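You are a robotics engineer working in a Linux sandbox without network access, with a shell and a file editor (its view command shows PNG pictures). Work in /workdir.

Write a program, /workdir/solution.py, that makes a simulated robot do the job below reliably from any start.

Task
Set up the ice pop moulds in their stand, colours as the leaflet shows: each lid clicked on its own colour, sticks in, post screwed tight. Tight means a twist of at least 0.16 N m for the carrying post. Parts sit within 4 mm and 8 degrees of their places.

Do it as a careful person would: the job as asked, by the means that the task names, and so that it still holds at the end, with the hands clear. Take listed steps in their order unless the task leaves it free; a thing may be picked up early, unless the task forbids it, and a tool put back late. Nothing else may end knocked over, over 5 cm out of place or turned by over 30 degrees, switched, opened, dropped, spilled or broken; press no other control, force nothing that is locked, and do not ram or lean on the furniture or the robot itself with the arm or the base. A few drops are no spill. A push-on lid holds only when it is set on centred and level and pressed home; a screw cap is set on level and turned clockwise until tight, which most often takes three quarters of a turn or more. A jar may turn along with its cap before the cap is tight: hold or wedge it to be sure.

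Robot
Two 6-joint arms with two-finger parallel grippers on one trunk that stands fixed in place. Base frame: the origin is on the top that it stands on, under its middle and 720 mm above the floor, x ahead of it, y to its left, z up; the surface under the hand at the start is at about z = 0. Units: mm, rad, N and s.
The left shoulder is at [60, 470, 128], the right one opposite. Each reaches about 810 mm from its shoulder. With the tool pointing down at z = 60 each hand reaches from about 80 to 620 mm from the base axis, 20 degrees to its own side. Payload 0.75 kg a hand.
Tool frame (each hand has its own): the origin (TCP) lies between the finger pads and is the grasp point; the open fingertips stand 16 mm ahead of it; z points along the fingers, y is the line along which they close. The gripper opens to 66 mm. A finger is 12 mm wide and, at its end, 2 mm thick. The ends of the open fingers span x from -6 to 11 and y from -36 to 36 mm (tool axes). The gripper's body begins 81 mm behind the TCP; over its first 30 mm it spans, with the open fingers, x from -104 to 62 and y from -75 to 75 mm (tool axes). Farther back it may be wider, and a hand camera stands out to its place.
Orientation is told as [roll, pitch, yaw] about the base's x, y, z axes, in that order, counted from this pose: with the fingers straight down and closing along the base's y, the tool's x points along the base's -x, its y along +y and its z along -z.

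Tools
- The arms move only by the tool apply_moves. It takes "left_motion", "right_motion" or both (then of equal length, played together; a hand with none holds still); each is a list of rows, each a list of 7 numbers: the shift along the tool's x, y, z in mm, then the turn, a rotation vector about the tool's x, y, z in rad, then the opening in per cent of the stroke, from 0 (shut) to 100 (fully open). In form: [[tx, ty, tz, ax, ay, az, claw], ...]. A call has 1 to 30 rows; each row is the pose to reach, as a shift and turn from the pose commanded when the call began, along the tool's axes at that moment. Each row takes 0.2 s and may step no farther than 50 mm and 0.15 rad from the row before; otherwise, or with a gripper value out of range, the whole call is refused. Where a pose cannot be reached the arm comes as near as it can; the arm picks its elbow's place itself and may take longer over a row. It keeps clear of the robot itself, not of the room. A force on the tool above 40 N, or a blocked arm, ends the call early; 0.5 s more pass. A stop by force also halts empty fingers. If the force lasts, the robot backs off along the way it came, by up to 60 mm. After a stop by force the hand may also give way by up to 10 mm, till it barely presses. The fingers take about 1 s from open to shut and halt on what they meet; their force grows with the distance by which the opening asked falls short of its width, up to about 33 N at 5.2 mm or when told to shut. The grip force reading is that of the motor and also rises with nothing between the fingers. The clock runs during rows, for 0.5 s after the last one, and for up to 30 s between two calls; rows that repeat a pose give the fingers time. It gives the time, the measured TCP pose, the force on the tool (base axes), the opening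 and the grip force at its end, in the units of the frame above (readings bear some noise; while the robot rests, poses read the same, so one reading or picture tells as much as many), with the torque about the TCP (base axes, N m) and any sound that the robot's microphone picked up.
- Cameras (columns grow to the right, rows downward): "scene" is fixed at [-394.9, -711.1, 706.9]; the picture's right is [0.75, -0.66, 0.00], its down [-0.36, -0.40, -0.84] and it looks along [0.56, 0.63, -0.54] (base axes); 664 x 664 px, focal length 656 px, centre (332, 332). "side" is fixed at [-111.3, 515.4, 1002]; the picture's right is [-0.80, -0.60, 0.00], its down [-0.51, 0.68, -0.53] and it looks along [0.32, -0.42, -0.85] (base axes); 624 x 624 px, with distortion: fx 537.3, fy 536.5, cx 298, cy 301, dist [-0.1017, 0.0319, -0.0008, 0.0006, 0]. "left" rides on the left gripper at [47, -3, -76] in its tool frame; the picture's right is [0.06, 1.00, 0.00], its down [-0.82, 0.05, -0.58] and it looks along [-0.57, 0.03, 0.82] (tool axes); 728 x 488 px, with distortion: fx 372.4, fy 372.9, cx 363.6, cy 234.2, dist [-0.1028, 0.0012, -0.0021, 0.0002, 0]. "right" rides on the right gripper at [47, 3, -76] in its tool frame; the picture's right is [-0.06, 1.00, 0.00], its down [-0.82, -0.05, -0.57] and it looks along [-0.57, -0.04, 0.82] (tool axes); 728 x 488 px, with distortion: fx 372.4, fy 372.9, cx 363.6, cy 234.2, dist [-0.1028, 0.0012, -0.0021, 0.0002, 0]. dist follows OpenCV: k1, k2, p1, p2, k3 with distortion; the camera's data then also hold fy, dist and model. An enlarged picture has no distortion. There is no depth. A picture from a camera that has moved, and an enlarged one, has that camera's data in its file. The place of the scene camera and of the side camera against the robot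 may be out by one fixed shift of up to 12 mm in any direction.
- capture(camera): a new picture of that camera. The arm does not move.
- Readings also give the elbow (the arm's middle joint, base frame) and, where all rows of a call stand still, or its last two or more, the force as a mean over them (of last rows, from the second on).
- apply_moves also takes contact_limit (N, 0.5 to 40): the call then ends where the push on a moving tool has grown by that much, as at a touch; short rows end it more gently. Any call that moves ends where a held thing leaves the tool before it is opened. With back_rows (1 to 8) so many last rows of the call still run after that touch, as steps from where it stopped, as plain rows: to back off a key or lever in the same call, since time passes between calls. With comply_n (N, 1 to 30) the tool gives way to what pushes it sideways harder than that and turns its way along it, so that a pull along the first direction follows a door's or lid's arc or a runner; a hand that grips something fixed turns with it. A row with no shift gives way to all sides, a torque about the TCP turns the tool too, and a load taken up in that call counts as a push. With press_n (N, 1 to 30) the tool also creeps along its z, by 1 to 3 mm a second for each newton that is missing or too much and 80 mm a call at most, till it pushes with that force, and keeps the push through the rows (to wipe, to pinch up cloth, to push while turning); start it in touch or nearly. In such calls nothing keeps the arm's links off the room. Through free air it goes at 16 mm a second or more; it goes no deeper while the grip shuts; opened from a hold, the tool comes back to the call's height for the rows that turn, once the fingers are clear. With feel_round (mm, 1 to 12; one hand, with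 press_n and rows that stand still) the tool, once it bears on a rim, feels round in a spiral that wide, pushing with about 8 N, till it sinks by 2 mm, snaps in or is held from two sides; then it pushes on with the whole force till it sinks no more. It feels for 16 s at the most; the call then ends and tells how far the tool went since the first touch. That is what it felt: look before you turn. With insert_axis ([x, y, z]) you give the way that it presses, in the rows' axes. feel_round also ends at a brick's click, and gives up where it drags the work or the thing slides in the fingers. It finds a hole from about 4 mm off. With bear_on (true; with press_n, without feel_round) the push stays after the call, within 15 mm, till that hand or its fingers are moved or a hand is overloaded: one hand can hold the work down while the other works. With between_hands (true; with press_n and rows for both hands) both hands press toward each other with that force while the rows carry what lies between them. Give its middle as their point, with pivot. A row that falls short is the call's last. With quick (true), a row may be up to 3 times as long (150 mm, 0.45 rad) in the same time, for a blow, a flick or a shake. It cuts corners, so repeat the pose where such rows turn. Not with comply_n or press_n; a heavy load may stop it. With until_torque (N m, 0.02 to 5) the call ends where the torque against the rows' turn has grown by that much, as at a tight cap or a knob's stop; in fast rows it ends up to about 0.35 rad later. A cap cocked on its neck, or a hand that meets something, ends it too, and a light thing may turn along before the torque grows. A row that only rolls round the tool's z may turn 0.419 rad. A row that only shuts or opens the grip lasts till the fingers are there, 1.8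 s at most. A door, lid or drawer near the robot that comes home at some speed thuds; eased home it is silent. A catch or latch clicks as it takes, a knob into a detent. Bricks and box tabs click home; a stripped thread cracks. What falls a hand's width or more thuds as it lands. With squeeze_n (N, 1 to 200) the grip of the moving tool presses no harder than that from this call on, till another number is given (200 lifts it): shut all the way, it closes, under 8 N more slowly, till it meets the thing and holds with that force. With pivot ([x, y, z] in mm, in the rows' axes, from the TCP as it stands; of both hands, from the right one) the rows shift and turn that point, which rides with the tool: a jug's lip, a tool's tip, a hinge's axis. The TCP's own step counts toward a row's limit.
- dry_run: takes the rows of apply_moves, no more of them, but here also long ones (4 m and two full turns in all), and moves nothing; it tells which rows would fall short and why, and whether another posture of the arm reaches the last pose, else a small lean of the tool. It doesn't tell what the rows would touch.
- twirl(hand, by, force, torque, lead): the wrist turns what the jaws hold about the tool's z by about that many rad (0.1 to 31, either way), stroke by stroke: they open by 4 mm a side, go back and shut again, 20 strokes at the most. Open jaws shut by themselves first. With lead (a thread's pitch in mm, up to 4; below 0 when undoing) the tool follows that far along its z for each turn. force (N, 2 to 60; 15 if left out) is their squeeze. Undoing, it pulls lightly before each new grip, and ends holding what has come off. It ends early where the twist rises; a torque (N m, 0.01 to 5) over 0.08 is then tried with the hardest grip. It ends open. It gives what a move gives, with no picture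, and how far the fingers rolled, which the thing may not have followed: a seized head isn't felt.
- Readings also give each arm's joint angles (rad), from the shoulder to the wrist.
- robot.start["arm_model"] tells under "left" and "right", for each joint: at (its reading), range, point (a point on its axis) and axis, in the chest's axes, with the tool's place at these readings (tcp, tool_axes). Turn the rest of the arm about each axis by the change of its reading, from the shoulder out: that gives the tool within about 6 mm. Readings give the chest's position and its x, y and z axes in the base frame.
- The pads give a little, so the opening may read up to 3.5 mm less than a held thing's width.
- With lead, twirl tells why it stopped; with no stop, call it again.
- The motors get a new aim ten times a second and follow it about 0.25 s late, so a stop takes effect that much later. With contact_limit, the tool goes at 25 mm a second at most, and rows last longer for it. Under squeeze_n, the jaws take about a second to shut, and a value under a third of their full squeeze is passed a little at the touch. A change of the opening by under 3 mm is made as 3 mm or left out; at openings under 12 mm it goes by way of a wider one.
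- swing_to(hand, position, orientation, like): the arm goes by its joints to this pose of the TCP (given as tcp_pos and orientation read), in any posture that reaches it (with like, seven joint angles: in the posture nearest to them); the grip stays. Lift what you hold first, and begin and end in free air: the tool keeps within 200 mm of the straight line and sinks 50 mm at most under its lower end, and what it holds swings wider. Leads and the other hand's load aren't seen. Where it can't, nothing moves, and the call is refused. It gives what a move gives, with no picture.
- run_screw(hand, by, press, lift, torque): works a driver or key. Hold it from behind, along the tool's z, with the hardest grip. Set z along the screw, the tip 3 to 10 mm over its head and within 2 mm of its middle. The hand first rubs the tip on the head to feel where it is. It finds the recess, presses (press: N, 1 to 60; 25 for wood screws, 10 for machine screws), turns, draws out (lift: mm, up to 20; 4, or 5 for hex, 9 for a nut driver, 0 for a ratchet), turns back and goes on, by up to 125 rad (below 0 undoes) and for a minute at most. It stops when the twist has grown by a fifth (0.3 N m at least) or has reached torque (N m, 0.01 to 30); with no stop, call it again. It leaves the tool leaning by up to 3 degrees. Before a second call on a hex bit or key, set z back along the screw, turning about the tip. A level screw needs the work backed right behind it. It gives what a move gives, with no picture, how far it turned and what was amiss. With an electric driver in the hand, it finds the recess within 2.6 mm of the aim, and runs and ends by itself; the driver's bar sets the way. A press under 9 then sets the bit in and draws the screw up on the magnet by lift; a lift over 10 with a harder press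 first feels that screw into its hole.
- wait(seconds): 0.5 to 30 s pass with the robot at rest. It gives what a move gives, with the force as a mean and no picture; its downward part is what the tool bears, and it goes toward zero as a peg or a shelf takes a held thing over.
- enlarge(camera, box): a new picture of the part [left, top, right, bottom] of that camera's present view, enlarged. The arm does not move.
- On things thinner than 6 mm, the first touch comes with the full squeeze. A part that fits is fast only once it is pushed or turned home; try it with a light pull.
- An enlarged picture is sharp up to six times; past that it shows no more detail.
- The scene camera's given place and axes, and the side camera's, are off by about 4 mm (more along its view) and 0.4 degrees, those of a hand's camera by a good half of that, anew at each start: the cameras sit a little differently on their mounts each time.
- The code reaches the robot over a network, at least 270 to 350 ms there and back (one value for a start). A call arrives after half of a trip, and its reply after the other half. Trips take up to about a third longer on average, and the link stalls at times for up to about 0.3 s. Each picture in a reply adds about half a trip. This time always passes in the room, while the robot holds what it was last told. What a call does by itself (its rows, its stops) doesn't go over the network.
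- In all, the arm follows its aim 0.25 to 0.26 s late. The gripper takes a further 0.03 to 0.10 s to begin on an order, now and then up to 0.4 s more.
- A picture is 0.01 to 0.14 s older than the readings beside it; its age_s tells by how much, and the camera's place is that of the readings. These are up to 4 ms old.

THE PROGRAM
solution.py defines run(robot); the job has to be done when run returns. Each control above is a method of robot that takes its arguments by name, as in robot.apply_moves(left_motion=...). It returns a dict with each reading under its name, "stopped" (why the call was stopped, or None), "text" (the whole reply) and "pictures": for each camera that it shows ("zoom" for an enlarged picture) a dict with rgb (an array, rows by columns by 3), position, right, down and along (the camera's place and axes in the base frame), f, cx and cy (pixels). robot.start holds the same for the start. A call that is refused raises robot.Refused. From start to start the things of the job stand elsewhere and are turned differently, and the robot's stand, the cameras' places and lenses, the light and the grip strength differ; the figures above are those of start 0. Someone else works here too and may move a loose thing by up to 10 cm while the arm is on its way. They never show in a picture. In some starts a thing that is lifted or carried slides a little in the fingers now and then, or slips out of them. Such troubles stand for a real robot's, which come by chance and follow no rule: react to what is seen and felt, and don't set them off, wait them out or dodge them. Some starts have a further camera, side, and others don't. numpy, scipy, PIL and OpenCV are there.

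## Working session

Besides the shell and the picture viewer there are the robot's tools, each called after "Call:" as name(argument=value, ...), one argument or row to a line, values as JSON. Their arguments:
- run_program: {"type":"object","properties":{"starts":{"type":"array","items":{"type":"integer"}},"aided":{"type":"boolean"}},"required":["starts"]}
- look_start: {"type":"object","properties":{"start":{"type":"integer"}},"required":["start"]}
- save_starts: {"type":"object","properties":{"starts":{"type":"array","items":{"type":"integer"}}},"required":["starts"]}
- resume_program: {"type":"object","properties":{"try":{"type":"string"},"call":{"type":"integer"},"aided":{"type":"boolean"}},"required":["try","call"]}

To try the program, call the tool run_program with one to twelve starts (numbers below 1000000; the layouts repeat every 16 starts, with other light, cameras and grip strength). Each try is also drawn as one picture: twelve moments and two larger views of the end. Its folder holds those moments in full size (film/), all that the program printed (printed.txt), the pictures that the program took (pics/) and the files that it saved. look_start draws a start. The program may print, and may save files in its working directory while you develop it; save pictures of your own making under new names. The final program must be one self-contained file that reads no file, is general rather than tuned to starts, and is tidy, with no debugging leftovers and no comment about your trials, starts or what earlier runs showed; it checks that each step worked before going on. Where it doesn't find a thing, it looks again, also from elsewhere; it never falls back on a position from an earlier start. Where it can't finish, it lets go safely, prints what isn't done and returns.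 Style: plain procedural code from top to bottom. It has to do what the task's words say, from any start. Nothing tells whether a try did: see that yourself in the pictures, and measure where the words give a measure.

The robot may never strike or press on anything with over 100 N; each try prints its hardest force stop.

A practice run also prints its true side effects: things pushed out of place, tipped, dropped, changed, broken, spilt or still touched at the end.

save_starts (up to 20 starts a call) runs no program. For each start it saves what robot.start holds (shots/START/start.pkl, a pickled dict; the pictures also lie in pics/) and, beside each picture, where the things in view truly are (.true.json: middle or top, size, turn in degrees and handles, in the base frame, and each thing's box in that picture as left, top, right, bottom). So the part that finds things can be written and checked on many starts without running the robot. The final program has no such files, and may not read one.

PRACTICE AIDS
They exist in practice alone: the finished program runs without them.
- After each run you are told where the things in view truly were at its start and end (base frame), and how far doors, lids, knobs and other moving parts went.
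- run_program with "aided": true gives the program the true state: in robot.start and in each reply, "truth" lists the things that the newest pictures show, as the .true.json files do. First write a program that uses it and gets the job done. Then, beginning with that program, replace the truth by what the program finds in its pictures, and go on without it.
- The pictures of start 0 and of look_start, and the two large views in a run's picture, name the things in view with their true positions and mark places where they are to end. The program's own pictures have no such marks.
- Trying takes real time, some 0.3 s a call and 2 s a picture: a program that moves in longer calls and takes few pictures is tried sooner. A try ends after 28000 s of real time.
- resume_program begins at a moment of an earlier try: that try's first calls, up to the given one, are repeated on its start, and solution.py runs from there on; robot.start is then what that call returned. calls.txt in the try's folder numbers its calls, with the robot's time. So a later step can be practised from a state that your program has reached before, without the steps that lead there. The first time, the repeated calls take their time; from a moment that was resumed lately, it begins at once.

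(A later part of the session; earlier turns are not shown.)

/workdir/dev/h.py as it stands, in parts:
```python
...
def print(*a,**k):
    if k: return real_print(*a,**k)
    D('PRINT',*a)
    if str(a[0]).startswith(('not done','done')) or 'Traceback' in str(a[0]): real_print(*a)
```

```bash
cd /workdir; cat src/k_act.py src/l_job.py
```

```text
# ---------------------------------------------------------------- picking and placing

# The heights over its seat to which a part is lowered in turn, each with how far it may stay above.
WAYS_IN = dict(mould=[(DEPTH["mould"] - 14, 4.5), (0, 4.5)], lid=[(1, 4.5)],
               stick=[(DEPTH["stick"] - 8, 4.5), (0, 14)], post=[(-1, 4.5)])


def squared_up(grip, kind):
    """The pose of a part in the tool's frame once the fingers have centred and straightened it; a rim only turns."""
    axis = abs(grip[1, :2]).argmax()
    across = grip[:3, axis] * np.sign(grip[1, axis])
    if kind == "post":
        across = unit(np.array([0, 1, 0]) - grip[1, 2] * grip[:3, 2])
    point = held_point(kind, grip)
    turn = np.cross(across, (0, 1, 0))
    if kind in ("mould", "lid"):
        turn = turn @ grip[:3, 2] * grip[:3, 2]
    return shift(point[0], 0, point[2]) @ twist(np.r_[0, 0, 0, turn]) @ shift(*-point) @ grip


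def holder_of(name):
    return holder_of(things[name]["host"]) if things[name]["host"] else name


def place_of(name):
    host = things[name]["host"]
    return host, inv(things[host]["T"]) @ things[name]["T"] if host else things[name]["T"]


def back_off(robot, hand):
    glide(robot, hand, tool(hand) @ shift(0, 0, -BACK))


def missed(robot, name):
    """Deal with a thing that is not where it was."""
    holder = holder_of(name)
    doubts[name].append(middle_of(name))
    if holder not in ("stand", "block"):
        lose(name, False)
    elif things[name]["kind"] in ("mould", "stick") and not guests(name) and len(doubts[name]) % 3 == 0:
        lose(name, True)
    else:
        find_holder_again(robot, holder)
        if holder == "stand":
            inspect_stand(robot)
    return Failed("the %s is not where it was" % name)


def pick(robot, hand, name, G, width):
    thing, arm = things[name], arms[hand]
    kind, opening = thing["kind"], min(width + SPARE, STROKE)
    arm["claw"] = opening
    travel(robot, hand, thing["T"] @ G @ shift(0, 0, -BACK))
    view = look(robot, hand)
    if not sight_thing(view, name, True):
        raise missed(robot, name)
    if kind == "lid" and name in tumbled and other_way_up([view], name, thing["T"]) > 0.025:
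        thing.update(host=None, T=thing["T"] @ pose(rot_x(np.pi), (0, 0, 17)))
        raise Failed("the %s lies the other way up" % name)
    sight_neighbours(view, name)
    recall_parts([view], [other for other in lost if not lost[other]["fallen"]])
    check_room(hand, name, place_of(name), G, width)
    at = thing["T"] @ G
    if norm(apply(inv(at), tool(hand)[:3, 3])[:2]) > 2.5:
        glide(robot, hand, at @ shift(0, 0, -0.7 * BACK))
    check_move(hand, glide(robot, hand, at), at, 6)
    if not sight_thing(look(robot, hand), name, False):
        back_off(robot, hand)
        raise Failed("the %s is not between the fingers" % name)
    if norm(settle(robot, hand, thing["T"] @ G, held_point(kind, inv(G)), 0.9)) > 3.5:
        back_off(robot, hand)
        raise Failed("the fingers do not come to rest at the %s" % name)
    grip = squared_up(inv(tool(hand)) @ thing["T"], kind)
    set_jaws(robot, hand, 0)
    if not width - 5 < arm["width"] < width + 2:
        set_jaws(robot, hand, opening)
        back_off(robot, hand)
        raise Failed("the fingers did not close on the %s" % name)
    out = (level(things[thing["host"]]["T"]) @ thing["seat"])[:3, 2] * (DEPTH[kind] + HOVER) if thing["host"] else HOVER * UP
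    up = shift(*out) @ tool(hand)
    arm.update(holds=name, grip=grip, span=width)
    thing["host"] = None
    check_move(hand, glide(robot, hand, up, 12, 0), up, 10)


def over(hand, place, height):
    """The tool's pose that holds its load at that height over a place; for a seat, upright and in line with its mouth."""
    T = seat_pose(place)
    if place[0]:
        mouth = apply(T, (0, 0, DEPTH[things[arms[hand]["holds"]]["kind"]]))
        T = flat(*mouth[:2], heading(T), T[2, 3])
    return shift(0, 0, height) @ T @ inv(arms[hand]["grip"])


def height_over(hand, place):
    return apply(tool(hand), arms[hand]["grip"][:3, 3])[2] - seat_pose(place)[2, 3]


def peeking(hand, T, name):
    """A pose near T from which the hand's camera sees past its load to a thing."""
    poses = [T @ shift(x, y, 0) for x, y in itertools.product((0, 35, 65), (0, 45, -45, 65, -65))]
    poses = [shift(0, 0, max(T[2, 3] - U[2, 3], 0)) @ U for U in poses]
    worth = [exposure(hand, U, name) - norm(U[:3, 3] - T[:3, 3]) / 400 for U in poses]
    for k in np.argsort(worth)[::-1]:
        if leeway(hand, joints_for(hand, poses[k])) > 0.02 and clearance_now(hand, poses[k]) > 6:
            return poses[k]
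    return T


def check_room(hand, name, place, G, width):
    if crowding_cost(name, place, hand, G, width, -1) == np.inf:
        raise Failed("there is no room for that grip on the %s" % name)


def line_up(robot, hand, place, entry):
    """Bring the load's foot just over a place, guided by the hand's camera."""
    arm = arms[hand]
    load = things[arm["holds"]]
    check_room(hand, arm["holds"], place, inv(arm["grip"]), arm["span"])
    hover = over(hand, place, entry + HOVER)
    covers = place[0] and load["kind"] == "lid"
    travel(robot, hand, peeking(hand, hover, place[0]) if covers else hover)
    for height, rough in ((6, True), (3, False)):
        if load["kind"] == "stick" and not rough:
            view = look_closely(robot, hand, apply(load["T"], np.vstack([load["form"]["corners"], ring(28, 16, -6)])))
        else:
            view = look(robot, hand)
        if not sight_load(view, rough) and place[0]:
            raise Failed("the %s cannot be made out in the hand" % arm["holds"])
        if place[0] and (rough or not covers) and not sight_thing(view, place[0], rough) and rough:
            raise missed(robot, place[0])
        check_room(hand, arm["holds"], place, inv(arm["grip"]), arm["span"])
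        if covers and rough:
            travel(robot, hand, over(hand, place, entry + HOVER - 8))
        error = settle(robot, hand, over(hand, place, entry + height), arm["grip"][:3, 3], 1.2 if rough else 0.7)
    if place[0] and (norm(error[:2]) > 3 or abs(error[2]) > 5):
        glide(robot, hand, over(hand, place, entry + HOVER))
        raise Failed("the %s does not come to rest over its place" % arm["holds"])


def lower(robot, hand, place, height, slack):
    """Lower the load to a height over its place; it tells whether it got there."""
    reply = glide(robot, hand, over(hand, place, height), 10, 0)
    return not reply["stopped"] and height_over(hand, place) < height + slack


def let_go(robot, hand, place):
    arm = arms[hand]
    name, arm["holds"] = arm["holds"], None
    set_jaws(robot, hand, min(arm["span"] + SPARE, STROKE))
    things[name].update(host=place[0], seat=place[1])
    move_thing(name, seat_pose(place))
    back_off(robot, hand)


def press(robot, hand, force):
    """Push straight down with that force."""
    aim = arms[hand]["aim"]
    return send(robot, hand, [aim] * 14, press_n=force, insert_axis=(-aim[2, :3]).tolist())


def click_lid(robot, hand, name, G):
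    """Press a lid that lies on its mould with the fingertips, on both sides of its slot, until it clicks."""
    across = G[:3, 1].round()
    ahead = unit(G[:3, 2] - G[:3, 2] @ across * across)
    R = np.c_[np.cross(across, ahead), across, ahead]
    lower_corner = np.array([PAD_MIDDLE + np.clip(-40 * R[2, 0], -5, 5), 0, 16])
    for force, aside in ((24, 0), (27, 3), (27, -3), (30, 0)):
        set_jaws(robot, hand, 0.55 * arms[hand]["span"])
        T = things[name]["T"] @ pose(R, (0, 0, 22)) @ shift(aside, 0, 0) @ shift(*-lower_corner)
        settle(robot, hand, T, lower_corner)
        del sounds[:]
        press(robot, hand, force)
        back_off(robot, hand)
        if "snap" in sounds:
            return True
        sight_thing(look(robot, hand), name, True)
    return False


def put(robot, hand, place):
    name = arms[hand]["holds"]
    kind = things[name]["kind"]
    entry = DEPTH[kind] if place[0] else 0
    line_up(robot, hand, place, entry)
    del sounds[:]
    for height, slack in WAYS_IN[kind] if place[0] else [(-1, 9)]:
        if not lower(robot, hand, place, height, slack):
            glide(robot, hand, over(hand, place, entry + HOVER), 12, 0)
            raise Failed("the %s did not go in" % name)
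    if kind == "lid" and place[0]:
        press(robot, hand, 22)
    let_go(robot, hand, place)
    if not sight_thing(look(robot, hand), name, True):
        lose(name, True)
        raise Failed("the %s did not stay in its place" % name)
    if kind == "lid" and place[0] and "snap" not in sounds and not click_lid(robot, hand, name, inv(arms[hand]["grip"])):
        raise Failed("the %s did not click" % name)


def carry(robot, name, hand, G, width, place):
    """Pick a part, unless it is held already, and put it in a place; the tool's pose at a failure is kept."""
    if arms[hand]["holds"] != name:
        setbacks[name].append(things[name]["T"] @ G)
        pick(robot, hand, name, G, width)
        setbacks[name].pop()
    setbacks[name].append(over(hand, place, 0))
    put(robot, hand, place)
    setbacks[name].pop()


def drag(robot, name):
    """Slide a part that no hand can grip into the open, with the shut fingertips pressed lightly on its top."""
    found = plan_drag(name)
    if not found:
        raise Failed("no hand can get at the %s as it lies" % name)
    hand, G, way = found
    arm, thing = arms[hand], things[name]
    setbacks[name].append(thing["T"] @ G)
    arm["claw"] = 2.0
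    travel(robot, hand, thing["T"] @ G @ shift(0, 0, -BACK))
    if not sight_thing(look(robot, hand), name, True):
        raise missed(robot, name)
    settle(robot, hand, shift(0, 0, 6) @ thing["T"] @ G, (PAD_MIDDLE, 0, 16), 1.5)
    press(robot, hand, 5)
    aims = [shift(*way * max(k, 0) / 10) @ arm["aim"] for k in range(-7, 11)]
    send(robot, hand, aims, press_n=5, insert_axis=(-arm["aim"][2, :3]).tolist())
    move_thing(name, shift(*way) @ thing["T"])
    glide(robot, hand, shift(0, 0, HOVER) @ tool(hand))


def put_down(robot, hand):
    """Leave what a hand holds at a free place: at rest if the grip allows, else just as it hangs, or failing that right below."""
    arm = arms[hand]
    name = arm["holds"]
    corners = things[name]["form"]["corners"]
    hanging = pose(FINGERS_DOWN) @ arm["grip"]
    for rests in (relay_rests(name), [shift(0, 0, 2 - min(apply(hanging, corners)[:, 2].min(), -17)) @ hanging]):
        leg = arm["holds"] and plan(name, table_places(name, rests), [])
        if leg:
            attempt(carry, robot, name, *leg[1:])
    if arm["holds"]:
        T = tool(hand)
        while clearance_now(hand, T) > 4 and apply(T @ arm["grip"], corners)[:, 2].min() > 4:
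            T = shift(0, 0, -3) @ T
        glide(robot, hand, T, 10, 0)
        let_go(robot, hand, (None, things[name]["T"]))
        lose(name, True)


# ---------------------------------------------------------------- screwing the post on

TIGHT, KNOB_GRIP, KNOB_OPENING = 0.16, 121.0, 44.0
POST_SET_ON, POST_HOME = PLATE + 9, PLATE + 5
STROKE_BEGIN, STROKE_TURN, LEAST_TURN = -2.0, 3.6, 10.0


def on_knob(hand, height=0.0):
    """The tool's pose at that height over the post's knob, with the wrist rolled back for a stroke."""
    q = joints_for(hand, tool_pose(*apply(things["post"]["T"], (0, 0, KNOB_GRIP + height))))
    q[5] = STROKE_BEGIN + arms[hand]["offset"][5]
    return forward(hand, q)


def roll(robot, hand, by, count, **options):
    """Roll the wrist in so many rows; it gives the reply and the torque against a clockwise turn."""
    arm = arms[hand]
    rows = [[0, 0, 0, 0, 0, by * min(k / count, 1), 100 * arm["claw"] / STROKE] for k in range(1, min(count + 4, 31))]
    reply = note(robot.apply_moves(**{hand + "_motion": rows}, **options))
    arm["aim"] = arm["aim"] @ flat(0, 0, by)
    if reply["stopped"] or options:
        take_aim(robot, hand)
    return reply, reply[hand + "_torque"][2]


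def sight_post(robot, hand):
    """Measure the stand and the post on it from above; it gives the height of the post's foot."""
    view = look(robot, hand)
    if not sight_thing(view, "stand", True):
        raise missed(robot, "stand")
    stand = things["stand"]["T"]
    if not refit(view, "post", (0.5, 3, 0.01, 0.01)):
        lose("post", True)
        raise Failed("the post does not stand on its stud")
    height = apply(inv(stand), things["post"]["T"][:3, 3])[2]
    move_thing("post", stand @ shift(0, 0, np.clip(height, POST_HOME - 1, POST_SET_ON + 1)))
    return height


def tighten(robot, hand):
    """Bear on the knob and turn it in small steps; it tells whether the twist came well over what is asked."""
    send(robot, hand, [shift(0, 0, -1.5) @ arms[hand]["aim"]])
    return any(roll(robot, hand, 0.04, 1)[1] > 2 * TIGHT + 0.01 for _ in range(15))


def close_on_knob(robot, hand):
    """Take the knob between the fingers; it tells whether they hold it."""
    glide(robot, hand, on_knob(hand))
    sight_post(robot, hand)
    settle(robot, hand, on_knob(hand))
    set_jaws(robot, hand, 0)
    return 26 < arms[hand]["width"] < 34


def undo_post(robot, hand, by):
    """Turn a post that has jammed on its thread back by at least that much."""
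    for _ in range(int(by / STROKE_TURN) + 1):
        roll(robot, hand, STROKE_BEGIN + STROKE_TURN - arms[hand]["read"][5], 12)
        set_jaws(robot, hand, 0)
        roll(robot, hand, -STROKE_TURN, 26)
        set_jaws(robot, hand, KNOB_OPENING)


def screw_post(robot):
    """Turn the post clockwise by its knob, stroke by stroke, until it is tight."""
    hand = max(HANDS, key=lambda hand: leeway(hand, joints_for(hand, on_knob(hand, 25))))
    arm, post = arms[hand], things["post"]
    arm["claw"] = KNOB_OPENING
    travel(robot, hand, on_knob(hand, 35))
    sight_post(robot, hand)
    for _ in range(11):
        tight = False
        if close_on_knob(robot, hand):
            begin = arm["read"][5]
            stopped = roll(robot, hand, STROKE_TURN, 30, press_n=6, until_torque=0.11)[0]["stopped"]
            tight = stopped and tighten(robot, hand)
            post["turned"] = post.get("turned", 0) + arm["read"][5] - begin
        set_jaws(robot, hand, KNOB_OPENING)
        if tight and post["turned"] > LEAST_TURN:
            break
        if tight:
            undo_post(robot, hand, post.pop("turned") + 1)
        roll(robot, hand, STROKE_BEGIN - arm["read"][5], 12)
    back_off(robot, hand)
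    height = sight_post(robot, hand)
    if not tight or height > (POST_SET_ON + POST_HOME) / 2 + 1:
        if height > POST_SET_ON - 1.5:
            done.discard("post")
        raise Failed("the post did not screw home")


# ---------------------------------------------------------------- the job

MOST_TRIES = 12

tries = collections.Counter()


def post_tasks(order):
    """A task is (part, goals, places where it may be left on the way)."""
    goals = [("stand", flat(0, 0, yaw, POST_SET_ON)) for yaw in np.radians(np.arange(0, 360, 15))]
    return [] if "post" in done else [("post", goals, [])]


def mould_tasks(order):
    tasks = []
    for k in (2, 5, 1, 4, 0, 3):
        name = order[k] + " mould"
        free = [[place for place in both_ways("stand", slot) if is_free(place, name)] for slot in SLOTS]
        if name not in done and free[k]:
            tasks.append((name, free[k], sum(free[:k] + free[k + 1:], [])))
    return tasks


def lid_tasks(order):
    return [(c + " lid", both_ways(c + " mould", LID_SEAT), []) for c in order
            if c + " mould" in done and c + " lid" not in done]


def stick_tasks(order):
    """The lid farthest from the block is filled first, if need be by way of a nearer one."""
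    lids = [c + " lid" for c in order if {c + " mould", c + " lid"} <= done]
    lids.sort(key=lambda lid: -norm(middle_of(lid) - middle_of("block")))
    empty = [both_ways(lid, STICK_SEAT) for lid in lids if not guests(lid)]
    if not empty:
        return []
    return [(name, empty[0], sum(empty[1:], [])) for name in STICKS if name not in done]


def next_leg(tasks):
    """The first leg of the first task that can be done in one go, else of the cheapest: (leg, task)."""
    best = None
    for task in tasks:
        leg = plan(*task)
        if leg and (best is None or leg[0] < best[0][0]):
            best = leg, task
            if leg[0] < ONE_GO:
                break
    return best


def work_off(robot, open_tasks, order):
    """Do the tasks of one step, a leg at a time, until none is left that can be done."""
    last = None
    while True:
        for name in list(lost):
            if name in lost and lost[name]["searches"] < 2:
                attempt(find_again, robot, name)
        tasks = [task for task in open_tasks(order) if task[0] in things and tries[task[0]] < MOST_TRIES]
        busy = [hand for hand in HANDS if arms[hand]["holds"]]
        if busy:
            tasks = [task for task in tasks if task[0] == arms[busy[0]]["holds"]]
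        found = next_leg(sorted(tasks, key=lambda task: task[0] != last))
        if found:
            (_, hand, G, width, place), (last, goals, _) = found
            tries[last] += 1
            if attempt(carry, robot, last, hand, G, width, place) and any(place is goal for goal in goals):
                done.add(last)
        elif busy:
            if not attempt(put_down, robot, busy[0]) and arms[busy[0]]["holds"]:
                return
        elif any(is_loose(task[0]) for task in tasks):
            name = next(task[0] for task in tasks if is_loose(task[0]))
            tries[name] += MOST_TRIES // 3
            attempt(drag, robot, name)
            if name in things:
                lose(name, True)
        elif not any(part["searches"] < 2 for part in lost.values()):
            return


def what_is_left(tight):
    left = [] if tight else ["the post is not screwed tight"]
    for colour in COLOURS:
        if colour + " mould" not in done:
            left.append("the %s mould is not in its slot" % colour)
        if colour + " lid" not in done:
            left.append("the %s lid is not clicked on" % colour)
        if not guests(colour + " lid"):
            left.append("the %s lid has no stick" % colour)
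    return left


def fit_post(robot, order):
    """Set the post on its stud and screw it tight; it tells whether that worked."""
    for _ in range(4):
        work_off(robot, post_tasks, order)
        if "post" in done and attempt(screw_post, robot):
            return True
    return False


def run(robot):
    order, tight = [], False
    for _ in range(3 if attempt(survey, robot, order) else 0):
        tight = tight or fit_post(robot, order)
        for open_tasks in (mould_tasks, lid_tasks, stick_tasks):
            work_off(robot, open_tasks, order)
        attempt(inspect_stand, robot)
        if not what_is_left(tight):
            break
        tries.subtract(dict.fromkeys(tries, MOST_TRIES // 3))
        for part in lost.values():
            part["searches"] = 1
    for hand in HANDS:
        attempt(park, robot, hand)
    left = what_is_left(tight)
    print("not done: " + "; ".join(left) if left else "done")
```

```bash
cd /workdir; cp -r src src_bak_1220; cat dev/h.py | head -130; cat dev/drop.py; awk 'length>120' src/*.py | wc -l; awk 'length>130' src/*.py | wc -l; python -c "import pyflakes" ; python - <<'E'
import ast,re,collections,glob
s=''.join(open(f).read() for f in sorted(glob.glob('src/*.py')))
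t=ast.parse(s)
names=collections.Counter(n.id for n in ast.walk(t) if isinstance(n,ast.Name) and isinstance(n.ctx,ast.Load))
for n in t.body:
    if isinstance(n,ast.FunctionDef):
        if names[n.name]==0: print('unused fn',n.name)
        used={m.id for m in ast.walk(n) if isinstance(m,ast.Name) and isinstance(m.ctx,ast.Load)}
        for a in n.args.args:
            if a.arg not in used: print('unused arg',n.name,a.arg)
        for m in ast.walk(n):
            if isinstance(m,ast.Name) and isinstance(m.ctx,ast.Store) and m.id not in used and m.id!='_': print('unused var',n.name,m.id)
    if isinstance(n,ast.Assign):
        for m in ast.walk(n.targets[0]):
            if isinstance(m,ast.Name) and names[m.id]==0: print('unused const',m.id)
E
```

```text
# ======== development harness
import pickle,time,os,json
np.set_printoptions(precision=2,suppress=True,linewidth=200)
def T3(T): return f"({T[0,3]:.1f},{T[1,3]:.1f},{T[2,3]:.1f}|{np.degrees(heading(T)):.1f} t{np.degrees(angle(T[:3,2],UP)):.1f})"
def gd(G): return f"{'xy'[int(abs(G[1,1])>.5)]}{np.degrees(np.arctan2(G[2,0],-G[2,2])):.0f}"
LOGF=open('dev.txt','w');STATE=dict(n=0,clock=0,t0=time.time(),extra={})
def D(*a): print(f"[{STATE['n']} {STATE['clock']:.0f}]",*a,file=LOGF,flush=True)
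class Proxy:
    def __init__(s,r): s.r=r;s.start=r.start;s.Refused=r.Refused
    def __getattr__(s,k):
        def f(**kw):
            STATE['n']+=1
            try: o=getattr(s.r,k)(**kw)
            except s.Refused as e: D('REFUSED',k,str(e)[:200]);raise
            STATE['clock']=o.get('clock',STATE['clock']);STATE['last']=o
            known=('stopped','text','pictures','clock','truth','taken','stops so far')
            odd={a:b for a,b in o.items() if a not in known and not a.startswith(('left_','right_','chest','camera','left joints','right joints'))}
            if o.get('stopped') or odd: D('  !!',k,o.get('stopped'),odd)
            if k in('twirl',) or 'feel_round' in kw: D('  text',[l for l in o['text'].split('\n') if not l.startswith(('left_','right_','chest','clock'))])
            return o
        return f
def draw(view,form,T,im,col,screens=(),most=300,r=12):
    e=outline(view,form,T,screens,most)
    if len(e['X']):
        for u in pixels(view,apply(T,e['X'])): cv2.circle(im,(int(u[0]*16),int(u[1]*16)),r,col,-1,cv2.LINE_AA,4)
def snap(view,tag):
    im=np.ascontiguousarray(view['rgb']).astype(np.uint8).copy()
    for n,t in things.items():
        if n!='robot': draw(view,t['form'],t['T'],im,(255,0,255) if t['colour'] not in('purple','red') else (0,255,255),screens_for(view,[n]),90 if t['kind'] in('lid','mould','stick','post') else 200)
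    cv2.putText(im,f"{STATE['n']} {tag}",(4,im.shape[0]-8),0,0.6,(255,255,0),1,cv2.LINE_AA)
    cv2.imwrite(f"s{STATE['n']:04d}.jpg",im[...,::-1],[1,88])
def state():
    return dict(things={n:{k:v for k,v in t.items() if k!='form'} for n,t in things.items()},lost={n:{k:v for k,v in t.items() if k!='form'} for n,t in lost.items()},arms=arms,fixed=fixed_cameras,n=STATE['n'],extra=STATE['extra'],done=done,tries=tries,setbacks=dict(setbacks))
def checkpoint(tag):
    pickle.dump(dict(state(),open=open_views),open(f"ck{STATE['n']:04d}.pkl",'wb'));D('CHECKPOINT',tag,f"real {time.time()-STATE['t0']:.0f}s")
def restore(path,robot,base=None):
    global view_numbers
    c=pickle.load(open(path,'rb'))
    if 'open' not in c: c['open']=pickle.load(open(base,'rb'))['open']
    lost.update({n:dict(t,form=FORMS[t['kind']]) for n,t in c.get('lost',{}).items()});things.update({n:dict(t,form=FORMS[t['kind']]) for n,t in c['things'].items()});arms.update(c['arms']);fixed_cameras.update(c['fixed']);open_views.update(c['open']);[a.setdefault('span',0) for a in arms.values()];STATE.update(n=c['n'],extra=c['extra']);view_numbers=itertools.count(10000);done.update(c.get('done',()));tries.update(c.get('tries',{}));setbacks.update(c.get('setbacks',{}))
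def wrapf(name,show=None,before=None):
    f=globals().get(name)
    if f is None: return
    def g(*a,**k):
        if before: before(*a,**k)
        try: o=f(*a,**k)
        except Failed as e:
            if not hasattr(e,'told'): e.told=1;D('FAILED in',name,e)
            raise
        except Exception as e:
            if not hasattr(e,'told'):
                import traceback;e.told=1;D('CRASH',repr(e),''.join(traceback.format_tb(e.__traceback__)[-3:]))
            raise
        if show: show(o,*a,**k)
        return o
    globals()[name]=g
VIEW=[None]
def flush_view():
    if VIEW[0] is not None:
        v,n=VIEW[0];m=STATE['n'];STATE['n']=n
        held={a['holds']:things[a['holds']]['T'] for a in arms.values() if a['holds']}
        snap(v,v['camera']);STATE['n']=m;VIEW[0]=None
def on_look(o,robot,cam):
    VIEW[0]=(o,STATE['n'])
    pickle.dump(dict(state(),view={k:v for k,v in o.items() if k not in('rgb','clear')},png=cv2.imencode('.webp',o['rgb'],[64,101])[1]),open(f"v{STATE['n']:04d}.pkl",'wb'))
wrapf('look',on_look,lambda *a:flush_view())
wrapf('look_closely',lambda o,r,c,P:on_look(o,r,c),lambda *a:flush_view())
wrapf('send',None,lambda *a,**k:flush_view())
def on_fit(o,views,form,*a,**k):
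    if STATE.get('fits'): D('    fit',next((n for n,f in FORMS.items() if f is form),'?'),f"q{o['quality']:.2f} n{o['count']} seen{o['seen']:.2f}",o['x'][:3].round(1),np.degrees(o['x'][3:]).round(1))
wrapf('fit',on_fit)
wrapf('settle',lambda o,robot,h,*a,**k:D('  settle',o.round(1),'F',arms[h]['force']))
wrapf('next_leg',lambda o,t:o and D('plan',o[1][0],T3(things[o[1][0]]['T']),f'{o[0][0]:.1f}',o[0][1],gd(o[0][2]),o[0][4][0],T3(seat_pose(o[0][4]))))
wrapf('set_jaws',lambda o,robot,h,w,*a,**k:D('  jaws',h,round(w,1),'->',arms[h]['width'],o[h+'_finger_force']))
wrapf('sight_load',lambda o,v,r:D('  load',o,untwist(arms[v['camera']]['grip'])[:3].round(1),'axis',np.degrees(arms[v['camera']]['grip'][:3,2]).round(1)))
for n_ in('pick','line_up','let_go','find_again','find_holder_again'): wrapf(n_,None,lambda *a,n_=n_,**k:D(n_))
wrapf('survey',lambda _,r,o:(D('survey',{h:np.degrees(arms[h]['offset']).round(1) for h in HANDS},{n:T3(t['T']) for n,t in things.items()}),STATE.update(fits=1),STATE['extra'].update(order=o),checkpoint('survey')))
wrapf('lose',None,lambda n,f:D('LOST',n,f))
wrapf('recall_part',lambda o,v,n:D('  recall',n,(T3(things[n]['T'])+' in '+str(things[n]['host'])+'.') if n in things else None))
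wrapf('lower',lambda o,r,h,p,z,s:D('  lower',z,'->',round(height_over(h,p),1),o,'F',arms[h]['force']))
wrapf('press',lambda o,r,h,f:D('  press',f,T3(tool(h)),'F',o[h+'_ft_force']),lambda r,h,f:D('  before',T3(tool(h))))
wrapf('plan_drag',lambda o,n:D('DRAG',n,T3(things[n]['T']),o and (o[0],(things[n]['T']@o[1])[:3,2].round(2),o[2].round())));wrapf('mould_lean',lambda o,v,n,s:o and D('  lean',n,np.degrees(o[0][3:5]).round(1)));wrapf('inspect_stand',None,lambda r:D('inspect'));wrapf('drag');wrapf('put');wrapf('travel');wrapf('carry');wrapf('park');wrapf('put_down',None,lambda *a:D('PUT DOWN'))
wrapf('next_leg',None,lambda t:t and (flush_view(),checkpoint('')))
wrapf('roll',lambda o,r,h,by,*a,**k:D('  roll',round(by,2),'q6 %.2f'%arms[h]['read'][5],'M',o[1]))
wrapf('sight_post',lambda o,r,h:D('  post height %.1f'%o,T3(things['stand']['T'])))
wrapf('screw_post',lambda o,r:(flush_view(),STATE['extra'].update(tight=1)))

RESUME=None
real_run,real_survey,real_screw=run,survey,screw_post
def run(robot):
    global survey,screw_post,work_off
    robot=Proxy(robot)
    if RESUME:
        def survey(robot,order):
            restore(RESUME,robot);STATE['fits']=1;order+=STATE['extra']['order']
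        def screw_post(robot):
            if not STATE['extra'].get('tight') and not guests('red mould'): real_screw(robot)
        real_work=work_off
        def work_off(robot,f,order):
            held=[things[a['holds']]['kind'] for a in arms.values() if a['holds']]+[p['kind'] for p in lost.values()]
            if held and not f.__name__.startswith(held[0]) and not STATE.get('begun'): return
            STATE['begun']=1;real_work(robot,f,order)
    try: real_run(robot)
    except Exception:
        import traceback;D('CRASH',traceback.format_exc());print(traceback.format_exc()[-600:])
    finally: flush_view();D('END',f"real {time.time()-STATE['t0']:.0f}s",{n:T3(t['T']) for n,t in things.items()})

real_print=print
def print(*a,**k):
    if k: return real_print(*a,**k)
    D('PRINT',*a)
    if str(a[0]).startswith(('not done','done')) or 'Traceback' in str(a[0]): real_print(*a)

DROP=dict(p=dict(post=.25,mould=.1,lid=.12,stick=.2),armed=False,rng=None,count=collections.Counter())
def arm_drop(robot,hand,*a):
    if DROP['rng'] is None: DROP['rng']=np.random.default_rng(int(abs(robot.start['pictures']['scene']['position'][0])*1000))
    n=arms[hand]['holds']
    DROP['armed']=DROP['count'][n]<1 and DROP['rng'].random()<DROP['p'][things[n]['kind']]
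wrapf('line_up',None,arm_drop)
real_getattr=Proxy.__getattr__
def dropping(s,k):
    f=real_getattr(s,k)
    if k!='apply_moves': return f
    def g(**kw):
        key=next(x for x in kw if x.endswith('_motion'));rows=kw[key];hand=key[:-7]
        if not (DROP['armed'] and arms[hand]['holds'] and len(rows)>5): return f(**kw)
        if len(rows)==18 and DROP['rng'].random()<.4: return f(**kw)
        DROP['armed']=False;DROP['count'][arms[hand]['holds']]+=1
        i=int(DROP['rng'].integers(0,len(rows)-3));w=min(100,100*(arms[hand]['span']+12)/66)
        rows=[r[:6]+[0 if j<i else w] for j,r in enumerate(rows[:i+2])]
        D('DROP',arms[hand]['holds'],'row',i)
        o=f(**{key:rows});D('  dropped at',o[hand+'_tcp_pos'])
        o=dict(f(**{key:[[0]*6+[0]]*2}));o['stopped']='dropped'
        return o
    return g
Proxy.__getattr__=dropping
37
5
unused fn wrap
unused arg streak name
unused var mould_lean but
unused arg post_tasks order
unused fn runTraceback (most recent call last):
  File "<string>", line 1, in <module>
    import pyflakes
ModuleNotFoundError: No module named 'pyflakes'
```

```bash
cd /workdir; cat dev/ed.py; grep -n '.\{121,\}' src/*.py | cut -d: -f1,2 | tr '\n' ' '
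```

```text
def sub(f,a,b):
    f='/workdir/src/'+[x for x in __import__('os').listdir('/workdir/src') if x.startswith(f+'_')][0] if len(f)==1 else f
    s=open(f).read();assert s.count(a)==1,(f,a,s.count(a));open(f,'w').write(s.replace(a,b))
src/b_arm.py:175 src/d_models.py:38 src/d_models.py:41 src/d_models.py:47 src/d_models.py:52 src/d_models.py:82 src/e_see.py:141 src/e_see.py:155 src/e_see.py:184 src/e_see.py:352 src/f_find.py:99 src/f_find.py:104 src/f_find.py:110 src/f_find.py:141 src/f_find.py:184 src/f_find.py:202 src/f_find.py:285 src/f_find.py:324 src/g_travel.py:30 src/g_travel.py:115 src/h_survey.py:69 src/h_survey.py:139 src/i_plan.py:3 src/i_plan.py:81 src/i_plan.py:86 src/i_plan.py:149 src/i_plan.py:178 src/i_plan.py:215 src/i_plan.py:228 src/i_plan.py:231 src/i_plan.py:233 src/j_watch.py:219 src/j_watch.py:222 src/k_act.py:79 src/k_act.py:87 src/k_act.py:197 src/k_act.py:233 
```

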